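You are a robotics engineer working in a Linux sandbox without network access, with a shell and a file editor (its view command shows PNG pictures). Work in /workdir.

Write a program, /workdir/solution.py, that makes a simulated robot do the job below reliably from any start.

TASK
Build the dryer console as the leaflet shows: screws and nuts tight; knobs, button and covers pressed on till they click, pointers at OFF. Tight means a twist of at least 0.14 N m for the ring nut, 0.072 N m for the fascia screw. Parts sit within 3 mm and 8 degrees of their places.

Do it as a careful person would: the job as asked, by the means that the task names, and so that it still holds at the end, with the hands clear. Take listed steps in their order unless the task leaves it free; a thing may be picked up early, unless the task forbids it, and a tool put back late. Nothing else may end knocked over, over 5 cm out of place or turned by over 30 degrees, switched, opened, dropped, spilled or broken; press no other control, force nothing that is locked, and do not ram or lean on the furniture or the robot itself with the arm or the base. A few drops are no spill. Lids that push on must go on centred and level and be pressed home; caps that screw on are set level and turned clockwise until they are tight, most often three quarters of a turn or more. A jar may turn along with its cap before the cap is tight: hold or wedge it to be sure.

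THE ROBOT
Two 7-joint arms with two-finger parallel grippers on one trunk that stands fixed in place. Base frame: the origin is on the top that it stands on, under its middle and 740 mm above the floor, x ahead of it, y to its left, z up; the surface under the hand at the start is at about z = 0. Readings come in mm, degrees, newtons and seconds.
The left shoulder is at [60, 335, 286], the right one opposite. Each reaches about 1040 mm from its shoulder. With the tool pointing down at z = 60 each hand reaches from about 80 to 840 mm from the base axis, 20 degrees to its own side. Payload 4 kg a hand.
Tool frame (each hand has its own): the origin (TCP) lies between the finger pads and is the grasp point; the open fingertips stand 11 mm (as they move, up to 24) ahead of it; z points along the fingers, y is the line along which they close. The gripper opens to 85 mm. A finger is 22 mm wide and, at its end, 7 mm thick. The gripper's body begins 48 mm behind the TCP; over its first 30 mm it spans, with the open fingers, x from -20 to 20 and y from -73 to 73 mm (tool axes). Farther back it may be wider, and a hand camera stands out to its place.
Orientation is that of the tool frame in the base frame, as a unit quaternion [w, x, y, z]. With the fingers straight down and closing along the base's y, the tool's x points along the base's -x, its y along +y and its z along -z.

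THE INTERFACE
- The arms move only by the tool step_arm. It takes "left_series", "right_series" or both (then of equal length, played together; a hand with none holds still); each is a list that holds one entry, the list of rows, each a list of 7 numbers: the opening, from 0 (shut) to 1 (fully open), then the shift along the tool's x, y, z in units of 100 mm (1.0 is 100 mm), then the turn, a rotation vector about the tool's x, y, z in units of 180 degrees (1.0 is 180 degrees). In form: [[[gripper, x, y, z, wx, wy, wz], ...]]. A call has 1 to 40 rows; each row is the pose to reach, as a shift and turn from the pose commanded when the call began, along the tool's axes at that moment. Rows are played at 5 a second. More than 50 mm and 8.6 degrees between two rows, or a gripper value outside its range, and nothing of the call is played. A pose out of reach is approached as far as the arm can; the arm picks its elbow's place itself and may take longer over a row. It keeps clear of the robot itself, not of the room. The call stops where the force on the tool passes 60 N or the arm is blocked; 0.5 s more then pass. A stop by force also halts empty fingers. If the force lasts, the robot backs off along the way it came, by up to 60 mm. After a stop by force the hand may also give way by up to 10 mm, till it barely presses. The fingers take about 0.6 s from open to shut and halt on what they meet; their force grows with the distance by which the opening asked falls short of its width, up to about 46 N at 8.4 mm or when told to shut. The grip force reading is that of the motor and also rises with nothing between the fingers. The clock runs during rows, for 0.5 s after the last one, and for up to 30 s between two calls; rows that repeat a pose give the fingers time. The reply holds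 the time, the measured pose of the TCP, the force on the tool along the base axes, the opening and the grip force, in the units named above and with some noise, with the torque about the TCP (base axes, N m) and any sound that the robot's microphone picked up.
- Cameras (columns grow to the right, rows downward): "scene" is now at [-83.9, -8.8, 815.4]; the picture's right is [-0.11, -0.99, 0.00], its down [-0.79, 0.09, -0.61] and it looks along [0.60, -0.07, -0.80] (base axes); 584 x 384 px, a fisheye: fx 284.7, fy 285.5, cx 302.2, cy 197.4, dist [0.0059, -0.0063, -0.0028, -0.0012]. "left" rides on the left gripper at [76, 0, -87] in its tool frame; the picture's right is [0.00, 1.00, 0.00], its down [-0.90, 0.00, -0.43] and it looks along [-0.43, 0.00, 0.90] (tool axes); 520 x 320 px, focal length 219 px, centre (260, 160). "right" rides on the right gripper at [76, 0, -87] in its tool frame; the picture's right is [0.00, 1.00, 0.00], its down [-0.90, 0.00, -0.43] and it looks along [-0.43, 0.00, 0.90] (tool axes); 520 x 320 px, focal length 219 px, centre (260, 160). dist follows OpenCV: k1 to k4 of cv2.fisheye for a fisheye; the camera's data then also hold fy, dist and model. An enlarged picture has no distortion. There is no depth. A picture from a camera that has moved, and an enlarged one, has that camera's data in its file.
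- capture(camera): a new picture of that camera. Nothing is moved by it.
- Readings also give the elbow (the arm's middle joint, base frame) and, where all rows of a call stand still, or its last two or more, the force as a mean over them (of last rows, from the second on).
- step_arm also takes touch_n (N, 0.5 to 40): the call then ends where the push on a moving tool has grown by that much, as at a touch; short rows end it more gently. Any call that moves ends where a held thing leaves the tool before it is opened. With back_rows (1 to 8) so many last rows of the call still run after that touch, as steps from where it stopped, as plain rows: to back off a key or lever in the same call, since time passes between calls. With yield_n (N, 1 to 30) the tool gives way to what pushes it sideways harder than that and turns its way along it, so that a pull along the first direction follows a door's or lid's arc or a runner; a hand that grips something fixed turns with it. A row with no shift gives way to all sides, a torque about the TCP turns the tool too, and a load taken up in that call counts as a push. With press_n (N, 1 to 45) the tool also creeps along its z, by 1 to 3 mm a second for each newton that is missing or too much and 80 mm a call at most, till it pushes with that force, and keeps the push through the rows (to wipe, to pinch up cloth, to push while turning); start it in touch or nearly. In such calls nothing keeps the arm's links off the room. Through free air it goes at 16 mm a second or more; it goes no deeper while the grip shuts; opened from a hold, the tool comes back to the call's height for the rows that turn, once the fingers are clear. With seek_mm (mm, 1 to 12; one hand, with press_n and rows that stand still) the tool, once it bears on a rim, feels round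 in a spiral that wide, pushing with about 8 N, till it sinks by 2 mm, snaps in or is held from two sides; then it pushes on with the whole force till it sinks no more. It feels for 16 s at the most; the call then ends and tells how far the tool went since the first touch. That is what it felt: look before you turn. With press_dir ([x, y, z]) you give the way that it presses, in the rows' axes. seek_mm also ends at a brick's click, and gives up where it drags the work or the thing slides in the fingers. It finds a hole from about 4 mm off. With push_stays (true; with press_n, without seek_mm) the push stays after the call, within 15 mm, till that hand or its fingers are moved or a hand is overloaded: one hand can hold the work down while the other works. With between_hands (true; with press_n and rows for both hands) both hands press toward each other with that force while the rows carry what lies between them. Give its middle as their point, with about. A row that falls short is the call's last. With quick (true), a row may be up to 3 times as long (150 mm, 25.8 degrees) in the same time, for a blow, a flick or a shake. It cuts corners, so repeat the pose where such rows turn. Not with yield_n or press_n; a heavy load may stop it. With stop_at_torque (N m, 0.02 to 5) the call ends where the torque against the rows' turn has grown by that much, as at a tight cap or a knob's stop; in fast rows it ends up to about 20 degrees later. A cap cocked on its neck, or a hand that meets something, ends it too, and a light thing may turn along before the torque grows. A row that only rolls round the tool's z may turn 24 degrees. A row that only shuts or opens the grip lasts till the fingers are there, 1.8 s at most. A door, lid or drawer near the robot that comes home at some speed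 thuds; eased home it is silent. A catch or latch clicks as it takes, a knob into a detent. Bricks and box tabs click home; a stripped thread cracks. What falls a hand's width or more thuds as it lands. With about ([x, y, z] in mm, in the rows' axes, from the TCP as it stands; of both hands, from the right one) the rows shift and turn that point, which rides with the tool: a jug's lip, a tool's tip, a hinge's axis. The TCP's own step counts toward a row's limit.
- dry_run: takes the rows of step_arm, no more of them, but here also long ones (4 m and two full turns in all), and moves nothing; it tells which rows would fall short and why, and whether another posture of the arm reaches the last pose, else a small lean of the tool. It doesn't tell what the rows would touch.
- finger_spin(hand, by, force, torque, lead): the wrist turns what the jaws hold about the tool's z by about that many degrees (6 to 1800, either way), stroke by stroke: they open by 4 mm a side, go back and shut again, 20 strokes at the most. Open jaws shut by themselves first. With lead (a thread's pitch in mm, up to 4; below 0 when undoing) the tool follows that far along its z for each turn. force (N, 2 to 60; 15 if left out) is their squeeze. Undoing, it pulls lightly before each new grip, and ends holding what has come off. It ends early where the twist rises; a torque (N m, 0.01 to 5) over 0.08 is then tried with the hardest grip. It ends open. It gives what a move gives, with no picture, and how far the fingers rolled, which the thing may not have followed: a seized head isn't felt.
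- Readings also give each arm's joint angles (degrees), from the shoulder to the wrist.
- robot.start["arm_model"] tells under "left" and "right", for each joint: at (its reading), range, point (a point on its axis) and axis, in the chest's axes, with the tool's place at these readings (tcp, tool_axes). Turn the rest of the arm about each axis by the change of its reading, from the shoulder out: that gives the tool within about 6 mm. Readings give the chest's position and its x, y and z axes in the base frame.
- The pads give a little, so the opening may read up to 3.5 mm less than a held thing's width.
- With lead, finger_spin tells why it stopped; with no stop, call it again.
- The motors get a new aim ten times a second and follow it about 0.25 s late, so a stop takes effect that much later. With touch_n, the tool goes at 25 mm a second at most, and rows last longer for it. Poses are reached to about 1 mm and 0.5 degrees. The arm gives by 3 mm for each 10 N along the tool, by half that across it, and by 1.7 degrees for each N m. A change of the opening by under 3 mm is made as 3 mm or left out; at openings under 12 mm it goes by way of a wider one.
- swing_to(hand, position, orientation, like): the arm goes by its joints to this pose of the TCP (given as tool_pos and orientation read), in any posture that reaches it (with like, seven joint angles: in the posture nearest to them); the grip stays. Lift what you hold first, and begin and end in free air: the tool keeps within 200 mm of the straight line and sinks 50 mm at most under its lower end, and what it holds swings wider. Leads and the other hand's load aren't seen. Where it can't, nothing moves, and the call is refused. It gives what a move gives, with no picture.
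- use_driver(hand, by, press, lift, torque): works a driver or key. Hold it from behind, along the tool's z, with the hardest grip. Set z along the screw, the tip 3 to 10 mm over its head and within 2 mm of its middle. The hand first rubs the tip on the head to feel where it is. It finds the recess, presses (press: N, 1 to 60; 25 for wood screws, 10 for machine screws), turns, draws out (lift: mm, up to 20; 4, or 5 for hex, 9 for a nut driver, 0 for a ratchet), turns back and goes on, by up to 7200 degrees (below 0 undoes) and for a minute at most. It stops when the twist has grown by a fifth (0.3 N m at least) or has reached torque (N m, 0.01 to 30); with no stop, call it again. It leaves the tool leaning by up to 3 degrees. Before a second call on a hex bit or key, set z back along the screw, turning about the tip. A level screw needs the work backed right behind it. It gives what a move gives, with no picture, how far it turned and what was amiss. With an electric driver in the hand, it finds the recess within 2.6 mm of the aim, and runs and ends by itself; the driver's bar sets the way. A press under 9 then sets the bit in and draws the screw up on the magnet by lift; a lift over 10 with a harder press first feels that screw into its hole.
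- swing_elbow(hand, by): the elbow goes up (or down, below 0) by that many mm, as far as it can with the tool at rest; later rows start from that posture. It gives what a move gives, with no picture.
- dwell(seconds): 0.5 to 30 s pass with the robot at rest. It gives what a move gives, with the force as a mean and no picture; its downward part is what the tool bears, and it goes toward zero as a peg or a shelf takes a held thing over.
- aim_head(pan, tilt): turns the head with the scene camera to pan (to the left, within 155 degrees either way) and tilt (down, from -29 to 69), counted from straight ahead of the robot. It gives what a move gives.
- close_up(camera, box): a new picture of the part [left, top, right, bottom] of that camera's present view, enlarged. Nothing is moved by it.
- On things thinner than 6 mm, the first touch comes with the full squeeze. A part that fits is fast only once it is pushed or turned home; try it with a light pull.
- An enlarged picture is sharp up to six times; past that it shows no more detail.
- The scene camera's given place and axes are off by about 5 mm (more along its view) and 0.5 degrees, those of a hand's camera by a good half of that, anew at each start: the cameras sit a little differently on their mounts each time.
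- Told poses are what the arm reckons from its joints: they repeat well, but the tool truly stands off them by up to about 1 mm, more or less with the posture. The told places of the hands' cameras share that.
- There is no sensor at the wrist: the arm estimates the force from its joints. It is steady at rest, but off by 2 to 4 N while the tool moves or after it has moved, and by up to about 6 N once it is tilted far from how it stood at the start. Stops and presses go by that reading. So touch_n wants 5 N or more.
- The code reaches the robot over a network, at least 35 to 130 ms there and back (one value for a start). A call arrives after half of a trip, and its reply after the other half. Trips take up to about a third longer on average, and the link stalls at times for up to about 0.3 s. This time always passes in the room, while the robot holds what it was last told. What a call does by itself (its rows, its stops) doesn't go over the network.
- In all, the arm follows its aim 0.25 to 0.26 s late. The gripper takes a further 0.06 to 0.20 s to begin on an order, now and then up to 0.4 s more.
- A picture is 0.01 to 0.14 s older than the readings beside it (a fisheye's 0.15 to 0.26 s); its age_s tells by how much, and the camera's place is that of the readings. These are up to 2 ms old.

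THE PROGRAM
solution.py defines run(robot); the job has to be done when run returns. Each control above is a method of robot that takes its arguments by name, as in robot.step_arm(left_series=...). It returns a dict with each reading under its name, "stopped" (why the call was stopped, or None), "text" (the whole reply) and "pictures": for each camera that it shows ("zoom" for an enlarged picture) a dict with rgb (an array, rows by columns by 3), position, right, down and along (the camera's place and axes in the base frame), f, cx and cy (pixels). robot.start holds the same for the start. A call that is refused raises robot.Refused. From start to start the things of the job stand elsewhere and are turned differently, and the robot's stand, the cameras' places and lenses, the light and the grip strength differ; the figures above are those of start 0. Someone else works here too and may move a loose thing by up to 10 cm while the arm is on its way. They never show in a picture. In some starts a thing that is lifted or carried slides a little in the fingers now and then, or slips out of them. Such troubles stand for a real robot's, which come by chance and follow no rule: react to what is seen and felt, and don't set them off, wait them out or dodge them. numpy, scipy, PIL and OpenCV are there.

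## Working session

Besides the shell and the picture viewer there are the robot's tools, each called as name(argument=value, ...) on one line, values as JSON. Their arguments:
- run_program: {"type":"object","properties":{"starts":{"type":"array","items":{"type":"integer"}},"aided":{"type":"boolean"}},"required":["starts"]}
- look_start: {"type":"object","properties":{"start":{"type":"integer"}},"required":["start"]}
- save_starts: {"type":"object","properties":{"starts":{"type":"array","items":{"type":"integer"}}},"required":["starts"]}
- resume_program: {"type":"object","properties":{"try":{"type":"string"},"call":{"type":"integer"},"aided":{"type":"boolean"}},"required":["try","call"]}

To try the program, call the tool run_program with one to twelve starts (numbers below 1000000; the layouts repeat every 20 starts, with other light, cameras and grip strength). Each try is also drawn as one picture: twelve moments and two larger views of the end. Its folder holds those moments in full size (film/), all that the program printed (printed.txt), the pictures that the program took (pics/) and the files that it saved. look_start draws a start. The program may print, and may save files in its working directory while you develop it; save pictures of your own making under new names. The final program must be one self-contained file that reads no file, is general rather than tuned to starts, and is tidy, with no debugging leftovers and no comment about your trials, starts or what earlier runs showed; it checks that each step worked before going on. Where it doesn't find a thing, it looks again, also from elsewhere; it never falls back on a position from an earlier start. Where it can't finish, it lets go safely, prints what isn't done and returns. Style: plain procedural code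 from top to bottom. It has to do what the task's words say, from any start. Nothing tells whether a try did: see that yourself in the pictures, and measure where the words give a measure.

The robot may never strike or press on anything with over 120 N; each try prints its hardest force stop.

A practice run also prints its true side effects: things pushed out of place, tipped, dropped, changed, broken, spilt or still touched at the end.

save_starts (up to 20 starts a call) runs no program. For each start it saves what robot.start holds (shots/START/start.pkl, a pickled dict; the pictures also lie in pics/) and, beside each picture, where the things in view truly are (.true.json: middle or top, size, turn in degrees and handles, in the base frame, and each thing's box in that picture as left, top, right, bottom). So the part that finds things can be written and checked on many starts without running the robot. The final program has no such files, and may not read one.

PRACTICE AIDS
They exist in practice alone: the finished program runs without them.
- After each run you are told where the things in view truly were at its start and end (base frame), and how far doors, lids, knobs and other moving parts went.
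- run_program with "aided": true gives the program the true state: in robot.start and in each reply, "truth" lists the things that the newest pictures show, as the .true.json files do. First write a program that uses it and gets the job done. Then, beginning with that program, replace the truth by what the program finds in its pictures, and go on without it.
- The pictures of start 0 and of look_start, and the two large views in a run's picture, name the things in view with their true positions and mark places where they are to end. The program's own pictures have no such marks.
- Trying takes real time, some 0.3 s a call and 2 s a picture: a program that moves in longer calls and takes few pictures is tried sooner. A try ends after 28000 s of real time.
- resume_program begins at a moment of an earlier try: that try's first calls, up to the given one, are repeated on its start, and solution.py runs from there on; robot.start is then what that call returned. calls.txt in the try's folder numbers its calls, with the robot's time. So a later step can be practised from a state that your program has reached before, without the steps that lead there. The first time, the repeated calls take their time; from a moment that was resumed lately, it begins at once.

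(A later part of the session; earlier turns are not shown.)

View /workdir/view/a.png

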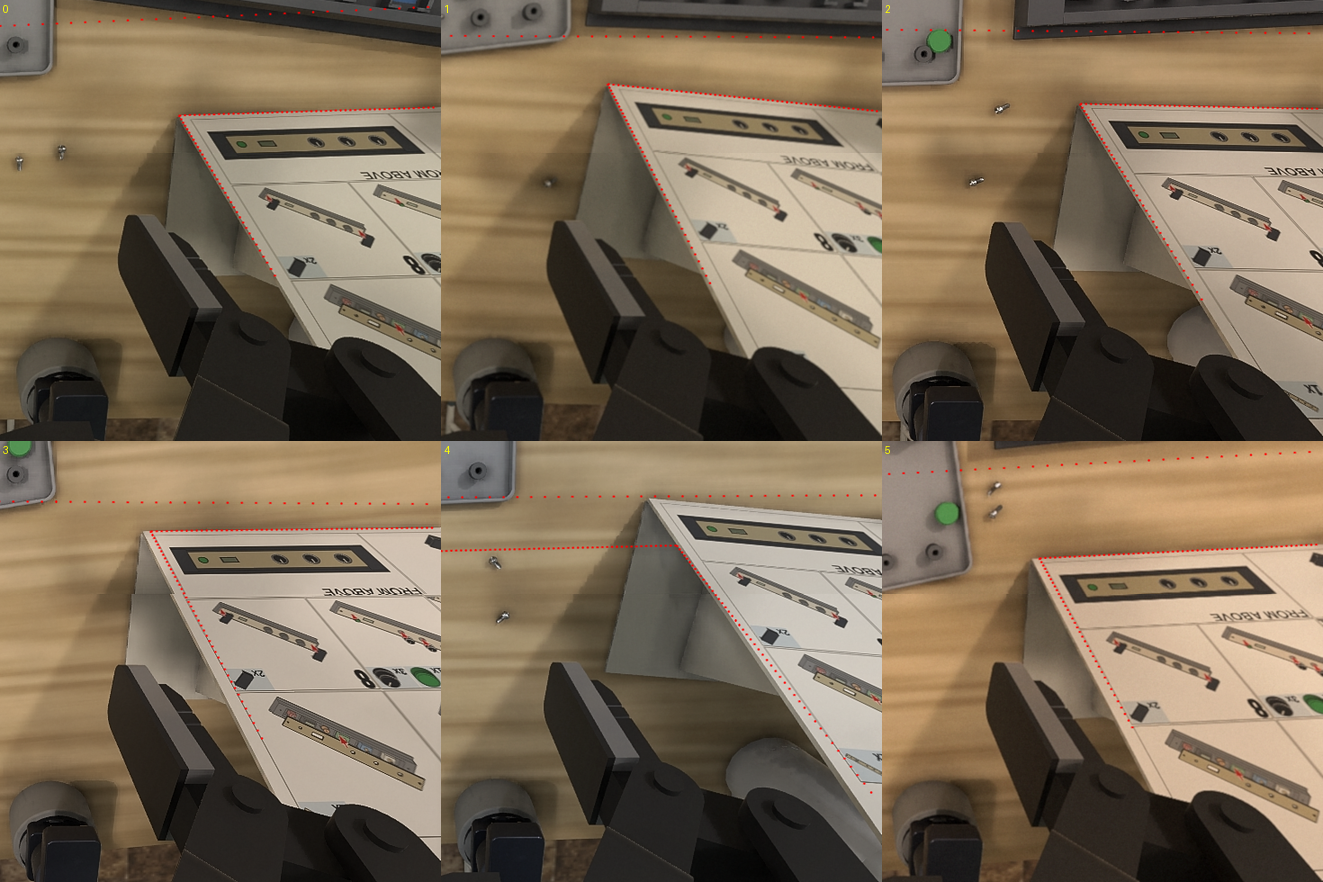

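```bash
cd /workdir && ls -la . src old tools && cat build.sh && wc -l src/*.py && cat src/a_geom.py src/b_shapes.py
```

```text
.:
total 140
drwxr-xr-x 11 agent agent  4096 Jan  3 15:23 .
drwxr-xr-x 22 root  root   4096 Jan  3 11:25 ..
drwxr-xr-x  2 agent agent  4096 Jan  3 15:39 __pycache__
-rwxr-xr-x  1 agent agent   131 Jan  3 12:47 build.sh
-rw-r--r--  1 agent agent 44438 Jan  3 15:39 lib.py
drwxr-xr-x  3 agent agent  4096 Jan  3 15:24 old
drwxr-xr-x  2 agent agent  4096 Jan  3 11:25 pics
drwxr-xr-x 43 agent agent  4096 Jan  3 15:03 runs
drwxr-xr-x 28 agent agent  4096 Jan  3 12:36 shots
-rw-r--r--  1 agent agent 44438 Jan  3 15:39 solution.py
drwxr-xr-x  2 agent agent  4096 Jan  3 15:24 src
drwxr-xr-x  3 agent agent  4096 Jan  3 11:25 start0
drwxr-xr-x  2 agent agent  4096 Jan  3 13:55 tools
drwxr-xr-x  2 agent agent  4096 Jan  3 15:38 view

old:
total 16
drwxr-xr-x  3 agent agent 4096 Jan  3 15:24 .
drwxr-xr-x 11 agent agent 4096 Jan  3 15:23 ..
-rw-r--r--  1 agent agent 1741 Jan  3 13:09 g_handle.py
drwxr-xr-x  2 agent agent 4096 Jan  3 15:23 src_v1

src:
total 96
drwxr-xr-x  2 agent agent  4096 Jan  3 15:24 .
drwxr-xr-x 11 agent agent  4096 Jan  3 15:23 ..
-rw-r--r--  1 agent agent  2332 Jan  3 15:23 a_geom.py
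-rw-r--r--  1 agent agent 10990 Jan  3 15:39 b_shapes.py
-rw-r--r--  1 agent agent  4298 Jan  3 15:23 c_motion.py
-rw-r--r--  1 agent agent 13023 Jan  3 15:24 d_vision.py
-rw-r--r--  1 agent agent  9434 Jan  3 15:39 e_search.py
-rw-r--r--  1 agent agent  4361 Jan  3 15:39 f_world.py
-rw-r--r--  1 agent agent  2598 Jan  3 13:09 t_1.py
-rw-r--r--  1 agent agent  2554 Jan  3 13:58 t_2.py
-rw-r--r--  1 agent agent  2005 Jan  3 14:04 t_3.py
-rw-r--r--  1 agent agent  2748 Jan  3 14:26 t_4.py
-rw-r--r--  1 agent agent  1335 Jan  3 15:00 t_5.py
-rw-r--r--  1 agent agent  1020 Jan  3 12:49 t_survey.py
-rw-r--r--  1 agent agent  3470 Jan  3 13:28 z_dev.py

tools:
total 60
drwxr-xr-x  2 agent agent 4096 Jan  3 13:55 .
drwxr-xr-x 11 agent agent 4096 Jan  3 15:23 ..
-rw-r--r--  1 agent agent 2641 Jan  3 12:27 base.py
-rw-r--r--  1 agent agent 2585 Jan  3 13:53 bundle.py
-rwxr-xr-x  1 agent agent  308 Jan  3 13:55 lg.sh
-rwxr-xr-x  1 agent agent  203 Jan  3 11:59 m.sh
-rw-r--r--  1 agent agent 2013 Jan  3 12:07 m1.py
-rw-r--r--  1 agent agent 4233 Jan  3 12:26 m2.py
-rw-r--r--  1 agent agent 1908 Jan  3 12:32 m3.py
-rw-r--r--  1 agent agent 5138 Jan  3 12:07 meas.py
-rw-r--r--  1 agent agent  785 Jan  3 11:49 mont.py
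-rw-r--r--  1 agent agent 1295 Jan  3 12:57 sv.py
-rwxr-xr-x  1 agent agent  342 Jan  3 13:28 vv.sh
#!/bin/bash
cd /workdir/src; cat [a-r]_*.py > ../lib.py; cat ../lib.py "$@" > ../solution.py; python3 -m py_compile ../solution.py
   90 src/a_geom.py
  184 src/b_shapes.py
  108 src/c_motion.py
  254 src/d_vision.py
  171 src/e_search.py
   97 src/f_world.py
   49 src/t_1.py
   49 src/t_2.py
   39 src/t_3.py
   45 src/t_4.py
   26 src/t_5.py
   22 src/t_survey.py
   58 src/z_dev.py
 1192 total
"""Builds the dryer console as its leaflet shows.

Lengths are in mm, angles in degrees, forces in N. A pose is a 4 x 4 matrix. Every part has its origin
in the middle of its foot; its x runs along the console toward the start button, its y toward OFF.
"""
import cv2
import numpy as np
from scipy.spatial.transform import Rotation

HANDS = ("left", "right")
SHOULDER = {"left": np.array([60., 335., 286.]), "right": np.array([60., -335., 286.])}
UPPER_ARM, FOREARM, WRIST_TO_TCP = 420.8, 314.4, 309.5
DOWN = np.diag([-1., 1., -1., 1.])

READINGS = {}   # the newest readings of the robot
GRIP = {}       # the opening last asked of each hand
MOUNT = {}      # each hand camera's pose in its tool frame: as told, and as measured
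PLACE = {}      # where the housing, the trays and the leaflet were last seen
LOOSE = []      # the loose parts that have been seen: name, pose and match of each
CLEARED = []    # level spots from which parts have been taken
WANTED = {}     # how many parts of each name are still to be fitted
RANDOM = np.random.default_rng(0)


class Mishap(Exception):
    """An attempt went wrong; another may do better."""


class Trouble(Exception):
    """A step can't be done."""


# ---------------------------------------------------------------- poses

def shift(x=0., y=0., z=0.):
    pose = np.eye(4)
    pose[:3, 3] = x, y, z
    return pose


def turn(x=0., y=0., z=0.):
    pose = np.eye(4)
    pose[:3, :3] = Rotation.from_rotvec([x, y, z], degrees=True).as_matrix()
    return pose


def inverse(pose):
    return np.linalg.inv(pose)


def carry(pose, points):
    return np.asarray(points, float) @ pose[:3, :3].T + pose[:3, 3]


def as_vector(pose):
    return np.r_[pose[:3, 3], Rotation.from_matrix(pose[:3, :3]).as_rotvec(degrees=True)]


def as_pose(vector):
    return shift(*vector[:3]) @ turn(*vector[3:])


def wrap(angle, period=360.):
    return (angle + period / 2) % period - period / 2


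def bearing(vector):
    return np.degrees(np.arctan2(vector[1], vector[0]))


def yaw_of(pose):
    return bearing(pose[:3, 0])


def tilt_of(pose):
    return np.degrees(np.arccos(np.clip(pose[2, 2], -1, 1)))


def upright(point, yaw):
    return shift(*point) @ turn(z=yaw)


def apart(a, b):
    return np.linalg.norm(a[:2, 3] - b[:2, 3])


def raised(pose, by):
    return shift(z=by) @ pose


# ---------------------------------------------------------------- shapes
# An edge is a row of points with their directions. Blocks and drums hide what lies behind them.

def line(a, b, step=2.5, margin=1.2):
    a, b = np.array(a, float), np.array(b, float)
    length = np.linalg.norm(b - a)
    along = np.linspace(margin, length - margin, max(2, int(length / step)))
    return np.c_[a + np.outer(along, b - a) / length, np.tile((b - a) / length, (len(along), 1))]


def frame(hx, hy, z, x=0., y=0., step=2.5, margin=1.2):
    corners = [(x - hx, y - hy, z), (x + hx, y - hy, z), (x + hx, y + hy, z), (x - hx, y + hy, z)]
    return np.vstack([line(corners[i - 1], corners[i], step, margin) for i in range(4)])


def ring(r, z, x=0., y=0., step=2.):
    a = np.linspace(0, 2 * np.pi, max(12, int(2 * np.pi * r / step)), endpoint=False)
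    return np.c_[x + r * np.cos(a), y + r * np.sin(a), z + 0 * a, -np.sin(a), np.cos(a), 0 * a]


def cage(hx, hy, z0, z1):
    posts = [line((x, y, z0), (x, y, z1), 4.) for x in (-hx, hx) for y in (-hy, hy)]
    return np.vstack([frame(hx, hy, z0, step=4.), frame(hx, hy, z1)] + posts)


def make_shape(edges, blocks=(), drums=(), face=0., period=360., size=20., colour=None, dabs=(), tilt=.3):
    """face: height of the edges that it is searched by; period: the turn after which they look the same;
    dabs: points that have its colour; tilt: how far it may lean where it lies."""
    cell = float(np.clip(size / 19, 1., 4.))
    play = [max(cell, 1.5), max(cell, 1.5), 1.5 + tilt / 2, tilt, tilt, np.degrees(cell / size) if period else .01]
    return dict(edges=np.vstack(edges), blocks=list(blocks), drums=list(drums), face=face, period=period, rest=np.eye(4),
                size=size, colour=colour, dabs=np.array(dabs, float).reshape(-1, 3), cell=cell, play=play)


def solid(blocks):
    return dict(blocks=blocks, drums=[], rest=np.eye(4))


def dabs_round(r, z):
    return ring(r, z, step=9.)[:, :3]


def tip_length(width):
    """How far the fingertips stand ahead of the TCP at this opening."""
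    return np.sqrt(57.15 ** 2 - (width / 2 - 5.9) ** 2) - 32.75


def gripper_blocks(width):
    half, tip = width / 2, tip_length(width)
    blocks = [(-38, 38, -42, 42, -160, -62), (-20, 20, -74, 74, -80, -46)]
    for x, inner, outer, back, front in ((11.8, half - .3, half + 7.3, tip - 40, tip),
                                         (11.8, half + 5, half + 17, tip - 45, tip - 8),
                                         (16, half, half + 28, tip - 70, tip - 35),
                                         (20.5, min(half, 6 + half / 2), half + 24, -62, tip - 48)):
        blocks += [(-x, x, inner, outer, back, front), (-x, x, -outer, -inner, back, front)]
    return blocks


def hand_points(width):
    """Points on the outside of the fingers, the gripper, its camera and the wrist, in the tool frame."""
    half, tip = width / 2, tip_length(width)
    cuts = [(6.5, 0, 7, 0), (9.6, 0, 7, 1.5), (11, 0, 7, 5), (11, 0, 7, 14), (11, 0, 7, 26), (7.5, 7, 11.5, 6),
            (7.5, 7, 14, 13), (7.5, 7, 14, 26), (14, 0, 32, 43)]
    points = [frame(hx, (outer - inner) / 2, tip - back, 0, side * (half + (inner + outer) / 2), 4., 0.)
              for hx, inner, outer, back in cuts for side in (-1, 1)]
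    boxes = [(18, 64 + half / 4, -65, 0), (12, 22, -85, -40), (12, 22, -122, -40), (17, 20, -85, 85), (27, 45, -140, 65)]
    points += [frame(*box, step=15., margin=0.) for box in boxes] + [ring(44, z, step=20.) for z in (-100, -170, -240)]
    return np.vstack(points)[:, :3]


def finger_shape(width):
    """The outline that the two fingertips show to the hand's camera, in the tool frame."""
    tip, edges = tip_length(width), []
    for side in (-1, 1):
        inner, outer = side * width / 2, side * (width / 2 + 6.5)
        edges += [line((10.27, inner, tip - 2.4), (10.27, outer, tip - 2.4), .3),
                  line((11, outer, tip - 4), (11, outer, tip - 14), .8),
                  line((6, inner, tip), (-6, inner, tip), 1.), line((-11, inner, tip - 4), (-11, inner, tip - 31), 1.5)]
        a = np.radians(np.linspace(100, 170, 6))
        edges.append(np.c_[5 * np.cos(a) - 6, inner + 0 * a, tip - 5 + 5 * np.sin(a), -np.sin(a), 0 * a, np.cos(a)])
    return make_shape(edges)


SEAT_X = {"timer switch": -155.2, "heat switch": -82., "signal switch": -8.8,
          "buzzer": 48.2, "time display": 108.1, "start switch": 168.1}
ROTARY = ("timer switch", "heat switch", "signal switch")
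TAB_Y = dict.fromkeys(ROTARY, 20.5) | {"time display": 17.5}
KEYED = (*TAB_Y, "housing", "fascia", "control knob")
SCREW_X = 212.
TRAYS = {"left": "knob tray", "right": "switch tray"}
WORK_AREA = np.array([(150., -850.), (850., 480.)])
TRAY_Z, FLOOR_Z, RIM_Z, FASCIA_Z, REST_Z = 4., 5., 33., 38., 16.
SCREW_HEAD = 12.2                                   # from a screw's tip to the middle of its head
LYING_SCREW = shift(z=4.65) @ turn(y=-76) @ shift(z=-SCREW_HEAD)    # its head over the origin, its tip toward x
BOARD = shift(z=5) @ turn(x=60)                     # the leaflet's board, from the middle of its foot


def housing_shape():
    edges = [frame(229.8, 35.7, RIM_Z, step=4.), frame(198.2, 26.3, RIM_Z, step=4.)]
    edges += [line((-230, y, 3.8), (230, y, 3.8), 8.) for y in (-47.8, 47.8)]
    edges += [ring(2.78, RIM_Z, x, step=1.) for x in (-SCREW_X, SCREW_X)]
    edges += [ring(r, 13.4, SEAT_X["buzzer"], step=3.) for r in (11.34, 14.6)]
    pockets = [(name, 17.25, 17.25) for name in ROTARY] + [("time display", 22.3, 14.25), ("start switch", 11.3, 11.3)]
    for name, hx, hy in pockets:
        edges += [frame(hx + wall, hy + wall, z, SEAT_X[name], step=3., margin=2.) for wall, z in ((0, 13.2), (3.3, 13.4))]
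    edges += [frame(13.15, 13.15, 3.9, SEAT_X[name], step=3.) for name in ROTARY]
    walls = [(-230, 230, 26.2, 35.8, 0, RIM_Z), (-230, 230, -35.8, -26.2, 0, RIM_Z),
             (198.1, 230, -35.8, 35.8, 0, RIM_Z), (-230, -198.1, -35.8, 35.8, 0, RIM_Z), (-230, 230, -48, 48, 0, 3.8)]
    return make_shape(edges, walls, face=RIM_Z, period=180., size=235., colour="dark",
                      dabs=[(x, y, RIM_Z) for x in range(-220, 221, 20) for y in (-31, 31)])


def fascia_shape():
    edges = [frame(222, 29, 5, step=4.), frame(18, 10, 5, SEAT_X["time display"]), ring(5, 5, SEAT_X["start switch"], step=1.5)]
    edges += [ring(6.7, 5, SEAT_X[name], step=1.5) for name in ROTARY] + [ring(3, 5, x, step=1.) for x in (-SCREW_X, SCREW_X)]
    return make_shape(edges, [(-222, 222, -29, 29, 0, 5)], face=5., period=180., size=225., colour="cream",
                      dabs=[(x, y, 5) for x in range(-210, 211, 20) for y in (-15, 15)])


def switch_shape(colour):
    edges = [cage(16.7, 16.7, .25, 27.9), ring(5.9, 42), ring(2.2, 56), frame(6.2, 3, 16.2, y=19.8)]
    return make_shape(edges, [(-16.9, 16.9, -16.9, 16.9, 0, 28), (-6.3, 6.3, 16, 23, 4, 16.3)],
                      [(0, 0, 6, 28, 42), (0, 0, 3, 43, 55.3)], 27.9, 90., 26., colour, dabs_round(13, 28))


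def cover_shape():
    edges = [frame(17.65, 39.65, 22)] + [line((x, -36, 12), (x, 36, 12), 5.) for x in (-17.65, 17.65)]
    edges += [line((-17.65, y, 0), (17.65, y, 0), 4.) for y in (-39.65, 39.65)]
    edges += [line((x, y, 0), (x, y, 22), 4.) for x in (-17.65, 17.65) for y in (-39.65, 39.65)]
    blocks = [(-17.8, 17.8, -39.8, 39.8, 12, 22), (-17.8, 17.8, 36.7, 39.8, 0, 22), (-17.8, 17.8, -39.8, -36.7, 0, 22)]
    return make_shape(edges, blocks, [], 22., 180., 45., "dark", [(x, y, 22) for x in (-10, 10) for y in range(-30, 31, 15)], 4.)


def tray_shape(hx, hy, z):
    edges = [frame(hx - d, hy - d, z, step=6., margin=14.) for d in (0., 2.6)]
    rims = [(-hx, hx, y - 2, y + 2, 0, z) for y in (2 - hy, hy - 2)] + [(x - 2, x + 2, -hy, hy, 0, z) for x in (2 - hx, hx - 2)]
    return make_shape(edges, rims, [], z, 180., 190.) | dict(extent=(hx, hy))


SHAPES = {
    "housing": housing_shape(),
    "fascia": fascia_shape(),
    "timer switch": switch_shape("white"),
    "heat switch": switch_shape("blue"),
    "signal switch": switch_shape("green"),
    "buzzer": make_shape([ring(10.95, .2), ring(10.95, 25), ring(2, 26)], [], [(0, 0, 11, 0, 25)],
                         25., 0., 12., "orange", dabs_round(7, 26)),
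    "time display": make_shape([cage(21.8, 13.7, .25, 27.8), frame(16.05, 7.05, 33.1, step=1.5)],
                               [(-21.9, 21.9, -13.9, 13.9, 0, 27.9), (-17.4, 17.4, -9.2, 9.2, 28, 33), (-6.3, 6.3, 13, 20, 4, 16.3)],
                               [], 30.5, 180., 27., "dark", [(x, y, 28) for x in (-20, -10, 0, 10, 20) for y in (-11.5, 11.5)]),
    "start switch": make_shape([cage(10.8, 10.8, .25, 27.8), ring(3.6, 43)], [(-10.9, 10.9, -10.9, 10.9, 0, 27.9)],
                               [(0, 0, 4, 28, 42.5)], 27.8, 90., 16., "red", dabs_round(8, 28)),
    "end cover": cover_shape(),
    "ring nut": make_shape([ring(10.6, 0), ring(10.6, 8.1), ring(6.8, 8.1)], [], [(0, 0, 10.6, 0, 8.1)],
                           8., 0., 12., "grey", dabs_round(8.7, 8)),
    "control knob": make_shape([ring(17.8, 0), ring(17.8, 7.9), ring(15.7, 23.7), ring(13.9, 25.9)], [],
                               [(0, 0, 17.8, 0, 7.9), (0, 0, 15.6, 7.9, 23.7), (0, 0, 13.9, 23.7, 25.9)],
                               24., 0., 19., "dark", dabs_round(10, 26)),
    "start button": make_shape([ring(10.9, 0), ring(10.9, 11.3), ring(9.4, 12.9)], [], [(0, 0, 10.9, 0, 11.3), (0, 0, 9.4, 11.3, 12.9)],
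                               12., 0., 12., "green", dabs_round(6, 13)),
    "fascia screw": make_shape([ring(r, z, step=1.) for r, z in ((1.6, 0), (4.45, 10.7), (4.45, 13.7), (3.5, 14.8))], [],
                               [(0, 0, 2.4, 1.3, 10.7), (0, 0, 4.45, 10.7, 13.7), (0, 0, 3.5, 13.7, 14.8)], 14., 0., 10., "grey"),
    "post": make_shape([ring(7.75, 0), ring(7.75, 13.5), ring(2.6, 13.5, step=1.)], [], [(0, 0, 7.75, 0, 13.5)], 13.5, 0., 9.),
    "knob tray": tray_shape(93, 163, 17.5),
    "switch tray": tray_shape(89, 164, 12.),
    "leaflet": make_shape([frame(210, 148.5, 0, y=148.5, step=5.)], [(-210, 210, 0, 297, -170, 0)], size=260.) | dict(rest=BOARD),
}

# How each part is handled. width: between the pads; tips: the height at which the fingertips grasp it; yaws: of the
# hand on it; mouth and stop: its heights over its seat where it meets the seat's mouth and where it comes to a stop.
ALL_ROUND = range(0, 360, 15)
HANDLING = {name: dict(zip(("width", "tips", "yaws", "mouth", "stop"), row)) for name, *row in (
    *((name, 33.9, 15., (90, 270), 8.5, 0.) for name in ROTARY),
    ("buzzer", 21.8, 13., ALL_ROUND, 8.5, 0.),
    ("time display", 43.9, 15., (90, 270), 8.5, 0.),
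    ("start switch", 21.8, 16., (0, 90, 180, 270), 8.5, 0.),
    ("fascia", 58., .7, (0, 180), 15., 0.),
    ("fascia screw", 8.7, 7., ALL_ROUND, 10.5, 5.5),
    ("ring nut", 21.2, 1.5, ALL_ROUND, 9., 4.5),
    ("start button", 21.6, 4., ALL_ROUND, 7.5, 3.),
    ("control knob", 31.9, 12., ALL_ROUND, 21., 3.),
    ("end cover", 36., 12., (90, 270), 7., 3.4))}
```

```bash
cd /workdir && cat src/c_motion.py src/d_vision.py
```

```text
# ---------------------------------------------------------------- moving the arms

def note(reply):
    READINGS.update({key: value for key, value in reply.items() if key.startswith(HANDS)})
    return reply


def tool(hand):
    w, x, y, z = READINGS[hand + "_orientation"]
    pose = shift(*READINGS[hand + "_tool_pos"])
    pose[:3, :3] = Rotation.from_quat([x, y, z, w]).as_matrix()
    return pose


def opening(hand):
    return READINGS[hand + "_grip_width"]


def azimuth(hand, point):
    return bearing(np.asarray(point)[:2] - SHOULDER[hand][:2])


def hand_pose(point, yaw, lean=(0., 0.)):
    """Fingers down; at yaw 180 the camera is on the far side. lean is a level rotation vector."""
    return shift(*point) @ turn(*lean) @ turn(z=yaw) @ DOWN


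def hand_terms(hand, pose):
    """Point, yaw and lean of a pose, the yaw counted so that no move passes the wrist's end stop."""
    axis = np.cross([0, 0, -1.], pose[:3, 2])
    lean = axis[:2] / max(np.linalg.norm(axis), 1e-9) * tilt_of(pose @ DOWN)
    yaw = yaw_of(turn(*-lean) @ pose @ DOWN)
    ahead = azimuth(hand, carry(pose, [0, 0, -WRIST_TO_TCP]))
    return np.r_[pose[:3, 3], ahead + (yaw - ahead) % 360, lean]


def awkwardness(hand, pose):
    """How far the wrist is rolled from the middle of its range."""
    return abs(wrap(hand_terms(hand, pose)[3] - azimuth(hand, pose[:3, 3]) - 180))


def in_reach(hand, pose):
    """Whether the arm reaches a pose with its elbow up."""
    span = carry(pose, [0, 0, -WRIST_TO_TCP]) - SHOULDER[hand]
    length = np.linalg.norm(span)
    if not 270 < length < 722:
        return False
    along = span / length
    up = np.array([0, 0, 1.]) - along[2] * along
    back = (length ** 2 + FOREARM ** 2 - UPPER_ARM ** 2) / (2 * length)
    forearm = (back * along - np.sqrt(FOREARM ** 2 - back ** 2) * up / np.linalg.norm(up)) / FOREARM
    return 10 < np.degrees(np.arccos(forearm @ pose[:3, 2])) < 113


def play(robot, hand, poses, grips=None, **options):
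    """Plays poses that are given in the tool's present frame."""
    grips = grips or [GRIP[hand]] * len(poses)
    GRIP[hand] = grips[-1]
    rows = [[grip / 85] + (as_vector(pose) / [100, 100, 100, 180, 180, 180]).tolist() for grip, pose in zip(grips, poses)]
    reply = note(robot.step_arm(**{hand + "_series": [rows]}, **options))
    if "left the tool" in (reply["stopped"] or ""):
        raise Mishap("it slipped from the fingers")
    return reply


def path_through(hand, poses, step=45., swing=8.):
    """Straight lines from the first pose through the others, as hand terms at most step mm and swing degrees apart."""
    here, path = hand_terms(hand, poses[0]), []
    for pose in poses[1:]:
        way = hand_terms(hand, pose) - here
        if abs(wrap(way[3])) < 20:
            way[3] = wrap(way[3])
        count = int(max(np.linalg.norm(way[:3]) / step, (abs(way[3]) + np.linalg.norm(way[4:])) / swing)) + 1
        path += [here + way * (i + 1) / count for i in range(count)]
        here = here + way
    return path


def move(robot, hand, *goals, grip=None, step=45., rest=0, **options):
    """Goes through the goals in straight lines."""
    if grip is not None:
        GRIP[hand] = float(np.clip(grip, 0, 85))
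    path = path_through(hand, [tool(hand), *goals], step)
    path += path[-1:] * rest
    while True:
        count, back = 1, inverse(tool(hand))
        while count < min(40, len(path)) and abs(path[count][3] - path[0][3]) < 140:
            count += 1
        reply = play(robot, hand, [back @ hand_pose(t[:3], t[3], t[4:]) for t in path[:count]], **options)
        path = path[count:]
        if not path or reply["stopped"] or "out of reach" in reply["text"]:
            return reply


def set_grip(robot, hand, width, rows=1):
    GRIP[hand] = float(np.clip(width, 0, 85))
    play(robot, hand, [np.eye(4)] * rows)
    return opening(hand)


def unfold(robot, hand, pose):
    """Brings the arm to a pose with its elbow up and its wrist in the middle of its range."""
    sign = 1 if hand == "right" else -1
    like = [float(sign * azimuth(hand, pose[:3, 3])), 30., 0., 60., 0., 90., 0.]
    x, y, z, w = Rotation.from_matrix(pose[:3, :3]).as_quat().tolist()
    return note(robot.swing_to(hand=hand, position=pose[:3, 3].tolist(), orientation=[w, x, y, z], like=like))


# ---------------------------------------------------------------- pictures

def camera_pose(picture):
    u, _, v = np.linalg.svd(np.c_[picture["right"], picture["down"], picture["along"]])
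    pose = shift(*picture["position"])
    pose[:3, :3] = u @ v
    return pose


def make_view(picture, hand):
    """A picture with the measured pose of its camera; covers lists what stands in the way."""
    pose = camera_pose(picture) @ inverse(MOUNT[hand]["told"])
    return dict(rgb=picture["rgb"], f=picture["f"], centre=np.array([picture["cx"], picture["cy"]]), tool=pose,
                camera=pose @ MOUNT[hand]["true"], covers=[(pose, solid(gripper_blocks(opening(hand))))],
                image=cv2.GaussianBlur(np.sqrt(picture["rgb"].astype(np.float32) + 6) * 16, (0, 0), .8), fields={})


def snap(robot, hand, target, zoom):
    """A picture from a hand's camera, enlarged round a point in the room."""
    point = carry(inverse(tool(hand) @ MOUNT[hand]["true"]), target)
    size, half = MOUNT[hand]["size"], MOUNT[hand]["size"] / 2 / zoom
    middle = np.clip(point[:2] / max(point[2], 1) * MOUNT[hand]["f"] + size / 2, half, size - half)
    reply = robot.close_up(camera=hand, box=np.r_[middle - half, middle + half].round().tolist())
    return make_view(reply["pictures"]["zoom"], hand)


def panorama(robot, hand):
    """The camera's whole view at twice its size: four enlarged quarters, each given the whole view's exposure."""
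    whole = robot.capture(camera=hand)["pictures"][hand]["rgb"].astype(np.float32)
    w, h = (MOUNT[hand]["size"] / 2).astype(int).tolist()
    rgb, tiles = np.zeros((4 * h, 4 * w, 3), np.uint8), []
    for x, y in ((0, 0), (w, 0), (0, h), (w, h)):
        tiles.append(robot.close_up(camera=hand, box=[x, y, x + w, y + h])["pictures"]["zoom"])
        small, quarter = cv2.resize(tiles[-1]["rgb"], (w, h), interpolation=cv2.INTER_AREA), whole[y:y + h, x:x + w]
        unclipped = np.maximum(small, quarter).max(2) <= max(240, np.percentile(np.maximum(small, quarter), 30))
        gain = np.median((quarter[unclipped] + 1) / (small[unclipped] + 1.), axis=0)
        rgb[2 * y:2 * y + 2 * h, 2 * x:2 * x + 2 * w] = np.clip(tiles[-1]["rgb"] * gain, 0, 255)
    return make_view(dict(tiles[0], rgb=rgb), hand)


def project(view, points):
    seen = carry(inverse(view["camera"]), points)
    return seen[..., :2] / np.maximum(seen[..., 2:], 1) * view["f"] + view["centre"]


def sample(image, pixels, kind=cv2.INTER_LINEAR):
    return cv2.remap(image, (pixels - .5).astype(np.float32), None, kind)


def scale_at(view, pose):
    """Pixels for each mm."""
    return view["f"] / max(carry(inverse(view["camera"]), pose[:3, 3])[2], 60)


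def hidden(points, eye, shape, inset=.4):
    ray = eye - points
    ray[abs(ray) < 1e-9] = 1e-9
    result = np.zeros(len(points), bool)
    for block in shape["blocks"]:
        a, b = (np.array(block[0::2]) + inset - points) / ray, (np.array(block[1::2]) - inset - points) / ray
        result |= np.maximum(np.minimum(a, b).max(1), 0) < np.minimum(np.maximum(a, b).min(1), 1)
    for x, y, r, z0, z1 in shape["drums"]:
        span = np.sort(np.clip((np.array([z0 + inset, z1 - inset]) - points[:, 2:]) / ray[:, 2:], 0, 1))
        offset = points[:, :2] - [x, y]
        nearest = np.clip(-(offset * ray[:, :2]).sum(1) / (ray[:, :2] ** 2).sum(1), span[:, 0], span[:, 1])
        result |= (span[:, 1] > span[:, 0]) & (np.linalg.norm(offset + nearest[:, None] * ray[:, :2], axis=1) < r - inset)
    return result


def in_sight(view, points, border=5):
    pixels = project(view, points)
    result = (pixels > border).all(1) & (pixels < np.array(view["rgb"].shape[1::-1]) - border).all(1)
    for pose, shape in view["covers"]:
        back = inverse(pose @ shape["rest"])
        result &= ~hidden(carry(back, points), carry(back, view["camera"][:3, 3]), shape, -.3)
    return result


def outline(shape, eye):
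    """The edges of a shape that face an eye, with the flanks of its drums."""
    edges = [shape["edges"]]
    for x, y, r, z0, z1 in shape["drums"]:
        spread = np.arccos(min(r / np.hypot(eye[0] - x, eye[1] - y), 1.))
        for a in np.arctan2(eye[1] - y, eye[0] - x) + np.array([-spread, spread]):
            foot = np.array([x + r * np.cos(a), y + r * np.sin(a), 0])
            edges.append(line(foot + [0, 0, z0], foot + [0, 0, z1], min(2., r / 3), .6))
    edges = np.vstack(edges)
    return edges[~hidden(edges[:, :3], eye, shape)]


def visible_edges(view, shape, pose):
    """Points of the shape that the view shows, with their pixels and the edges' normals there."""
    edges = outline(shape, carry(inverse(pose @ shape["rest"]), view["camera"][:3, 3]))
    edges = np.c_[carry(shape["rest"], edges[:, :3]), edges[:, 3:] @ shape["rest"][:3, :3].T]
    edges = edges[in_sight(view, carry(pose, edges[:, :3]))]
    pixels = project(view, carry(pose, edges[:, :3]))
    along = project(view, carry(pose, edges[:, :3] + .1 * edges[:, 3:])) - pixels
    along /= np.linalg.norm(along, axis=1, keepdims=True) + 1e-12
    return edges[:, :3], pixels, along[:, ::-1] * [-1, 1]


def doubled(normals):
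    return np.stack([normals[..., 0] ** 2 - normals[..., 1] ** 2, 2 * normals[..., 0] * normals[..., 1]], -1)


def edge_field(image):
    """Thin edges, each pixel a vector of up to unit length at twice the angle of the edge's normal."""
    gx, gy = (cv2.Sobel(image, cv2.CV_32F, *order, scale=1 / 8) for order in ((1, 0), (0, 1)))
    field = np.dstack([(gx * gx - gy * gy).sum(2), 2 * (gx * gy).sum(2)])
    power = np.linalg.norm(field, axis=2) + 1e-6
    angle = np.arctan2(field[..., 1], field[..., 0]) / 2
    grid, normal = np.dstack(np.indices(power.shape)[::-1]) + .5, np.dstack([np.cos(angle), np.sin(angle)])
    crest = (power >= sample(power, grid + normal)) & (power > sample(power, grid - normal))
    return field * (crest * np.clip((np.sqrt(power) - 1.5) / 4, 0, 1) / power)[..., None].astype(np.float32)


def spread(field, blur):
    return cv2.GaussianBlur(field, (0, 0), blur) * np.float32(2.5 * blur)


def field_of(view, blur):
    fields = view["fields"]
    if 0 not in fields:
        fields[0] = edge_field(view["image"])
    if blur not in fields:
        fields[blur] = spread(fields[0], blur)
    return fields[blur]


# ---------------------------------------------------------------- fitting shapes to pictures

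def match(view, shape, pose):
    """The share of a shape's visible edges that the picture bears out, 0 to 1; those across the others must agree too."""
    _, pixels, normals = visible_edges(view, shape, pose)
    if len(pixels) < 15:
        return 0.
    blur = float(np.clip(np.round(.4 * scale_at(view, pose), 1), 1., 2.))
    directions = doubled(normals)
    agreement = np.clip((sample(field_of(view, blur), pixels[None])[0] * directions).sum(1), 0, 1)
    across = agreement[directions @ directions.mean(0) < 0]
    return float(min(agreement.mean(), 1.7 * across.sum() / max(len(across), 6)))


def explore(sights, pose, sigma, count=900, blurs=(1., .6, .4)):
    """The best of many poses that are drawn round the given one, sigma being their spread."""
    best, width = np.zeros(6), np.array(sigma, float)
    for blur_mm in blurs:
        trials = best + np.vstack([np.zeros(6), RANDOM.normal(size=(count, 6)) * width])
        turns = Rotation.from_rotvec(trials[:, 3:], degrees=True).as_matrix()
        score = -.002 * ((trials / sigma) ** 2).sum(1)
        for view, shape in sights:
            points, _, normals = visible_edges(view, shape, pose @ as_pose(best))
            if len(points) < 15:
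                continue
            chosen = RANDOM.permutation(len(points))[:250]
            pixels = project(view, carry(pose, points[chosen] @ turns.transpose(0, 2, 1) + trials[:, None, :3]))
            blur = float(max(1., np.round(blur_mm * scale_at(view, pose @ shift(*points.mean(0))))))
            agreement = (sample(field_of(view, blur), pixels) * doubled(normals[chosen])).sum(2)
            score += np.clip(agreement, -.3, 1).mean(1) / len(sights)
        best, width, count = trials[score.argmax()], width * .35, 900
    return pose @ as_pose(best)


def nearest_edges(view, pixels, normals, reach):
    """How far along each normal the picture has an edge, and how sure that is."""
    steps = np.arange(-np.ceil(reach) - 1, np.ceil(reach) + 1.1, .5)
    across = pixels[:, None] + steps[:, None] * normals[:, None]
    profile = sum(sample(view["image"], across + side * normals[:, None, ::-1] * [1, -1], cv2.INTER_CUBIC)
                  for side in (-1.5, 0, 1.5)) / 3
    slope = np.linalg.norm(profile[:, 2:] - profile[:, :-2], axis=2)
    before, here, after = slope[:, :-2], slope[:, 1:-1], slope[:, 2:]
    peaks = here * ((here >= after) & (here > before))
    index = np.arange(len(pixels)), (np.sqrt(peaks) * np.exp(-(steps[2:-2] / reach) ** 2)).argmax(1)
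    bend = np.minimum(before[index] - 2 * here[index] + after[index], -1e-6)
    return steps[2:-2][index[1]] + np.clip(.25 * (before - after)[index] / bend, -.5, .5), np.clip((peaks[index] - 2) / 6, 0, 1)


def refine(sights, pose, prior, sigma, reaches=(1.2, .8, .5, .5), noise=.3):
    """Least squares on the edges of (view, shape) pairs, with a pull toward the prior pose."""
    nudges = [as_pose(.01 * row) for row in np.eye(6)]
    for reach in reaches:
        slopes, errors, weights, limits = [np.zeros((0, 6))], [[]], [[]], [[]]
        for view, shape in sights:
            points, pixels, normals = visible_edges(view, shape, pose)
            if len(points) < 8:
                continue
            scale = scale_at(view, pose @ shift(*points.mean(0)))
            reach_px = max(reach * scale, 1.5)
            offsets, sure = nearest_edges(view, pixels, normals, reach_px)
            moved = [((project(view, carry(pose @ nudge, points)) - pixels) * normals).sum(1) for nudge in nudges]
            slopes.append(np.transpose(moved) / .01 / scale)
            errors.append(offsets / scale)
            weights.append(sure / noise ** 2)
            limits.append(np.full(len(points), .35 * reach_px / scale))
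        slopes, errors, weights, limits = map(np.concatenate, (slopes, errors, weights, limits))
        pull, drift, change = np.array(sigma, float) ** -2, as_vector(inverse(prior) @ pose), np.zeros(6)
        for _ in range(6):
            trust = weights / (1 + ((errors - slopes @ change) / limits) ** 2)
            change = np.linalg.solve(slopes.T @ (slopes * trust[:, None]) + np.diag(pull), slopes.T @ (trust * errors) - pull * drift)
        pose = pose @ as_pose(change)
    return pose


def fit(view, shape, prior, sigma, axes=None):
    """The pose of a shape that stands near the prior one, and how well it matches; sigma is along and about the axes."""
    axes = prior if axes is None else axes
    offset = inverse(axes) @ prior
    sights = [(view, shape | dict(rest=offset @ shape["rest"]))]
    blurs = (1., .6, .4) if max(sigma[:3]) < 3.5 else (2.5, 1.5, 1., .6, .4)
    pose = refine(sights, explore(sights, axes, sigma, 300 * len(blurs), blurs), axes, sigma)
    return pose @ offset, match(*sights[0], pose)


def match_of(result):
    return result[1]


def finger_sight(robot, hand, width, zoom):
    """A picture of the fingertips, and their outline in the frame of the camera as it is told."""
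    width = set_grip(robot, hand, width, 2) if abs(width - opening(hand)) > 1 else opening(hand)
    view = snap(robot, hand, carry(tool(hand), [0, 0, tip_length(width) - 8]), zoom)
    view.update(camera=np.eye(4), covers=[])
    edges, back = finger_shape(width)["edges"], inverse(MOUNT[hand]["told"])
    return view, make_shape([np.c_[carry(back, edges[:, :3]), edges[:, 3:] @ back[:3, :3].T]])


def fit_fingers(sights):
    """The error in a camera's mounting, and how well the fingers' outline then matches."""
    results = []
    for depth in (-7, 0, 7):
        error = explore(sights, shift(z=depth), [2.5, 2.5, 3.5, .01, .01, .01], 6000, (.5, .3, .2))
        error = refine(sights, error, np.eye(4), [2, 2, 4, .3, .3, .3], (.6, .5, .3, .2, .2), .1)
        results.append((error, min(match(view, shape, error) for view, shape in sights)))
    return max(results, key=match_of)


def mount_as_told(robot, hand):
    picture = robot.start["pictures"][hand]
    told = inverse(tool(hand)) @ camera_pose(picture)
    told[:3, :3] = (turn(y=-25.5) @ turn(z=90))[:3, :3]
    MOUNT[hand] = dict(told=told, true=told, f=picture["f"], size=np.array(picture["rgb"].shape[1::-1], float))


def calibrate(robot, hand):
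    """Measures how the camera sits on its hand, from the outline of the hand's own fingers."""
    for attempt in range(4):
        error, quality = fit_fingers([finger_sight(robot, hand, 85, 2.6), finger_sight(robot, hand, 30, 5.)])
        if quality > .55:
            MOUNT[hand]["true"] = MOUNT[hand]["told"] @ inverse(error)
            return
        move(robot, hand, shift(x=40) @ tool(hand) @ turn(z=20))
    raise Trouble(f"the {hand} camera doesn't show its fingers")
```

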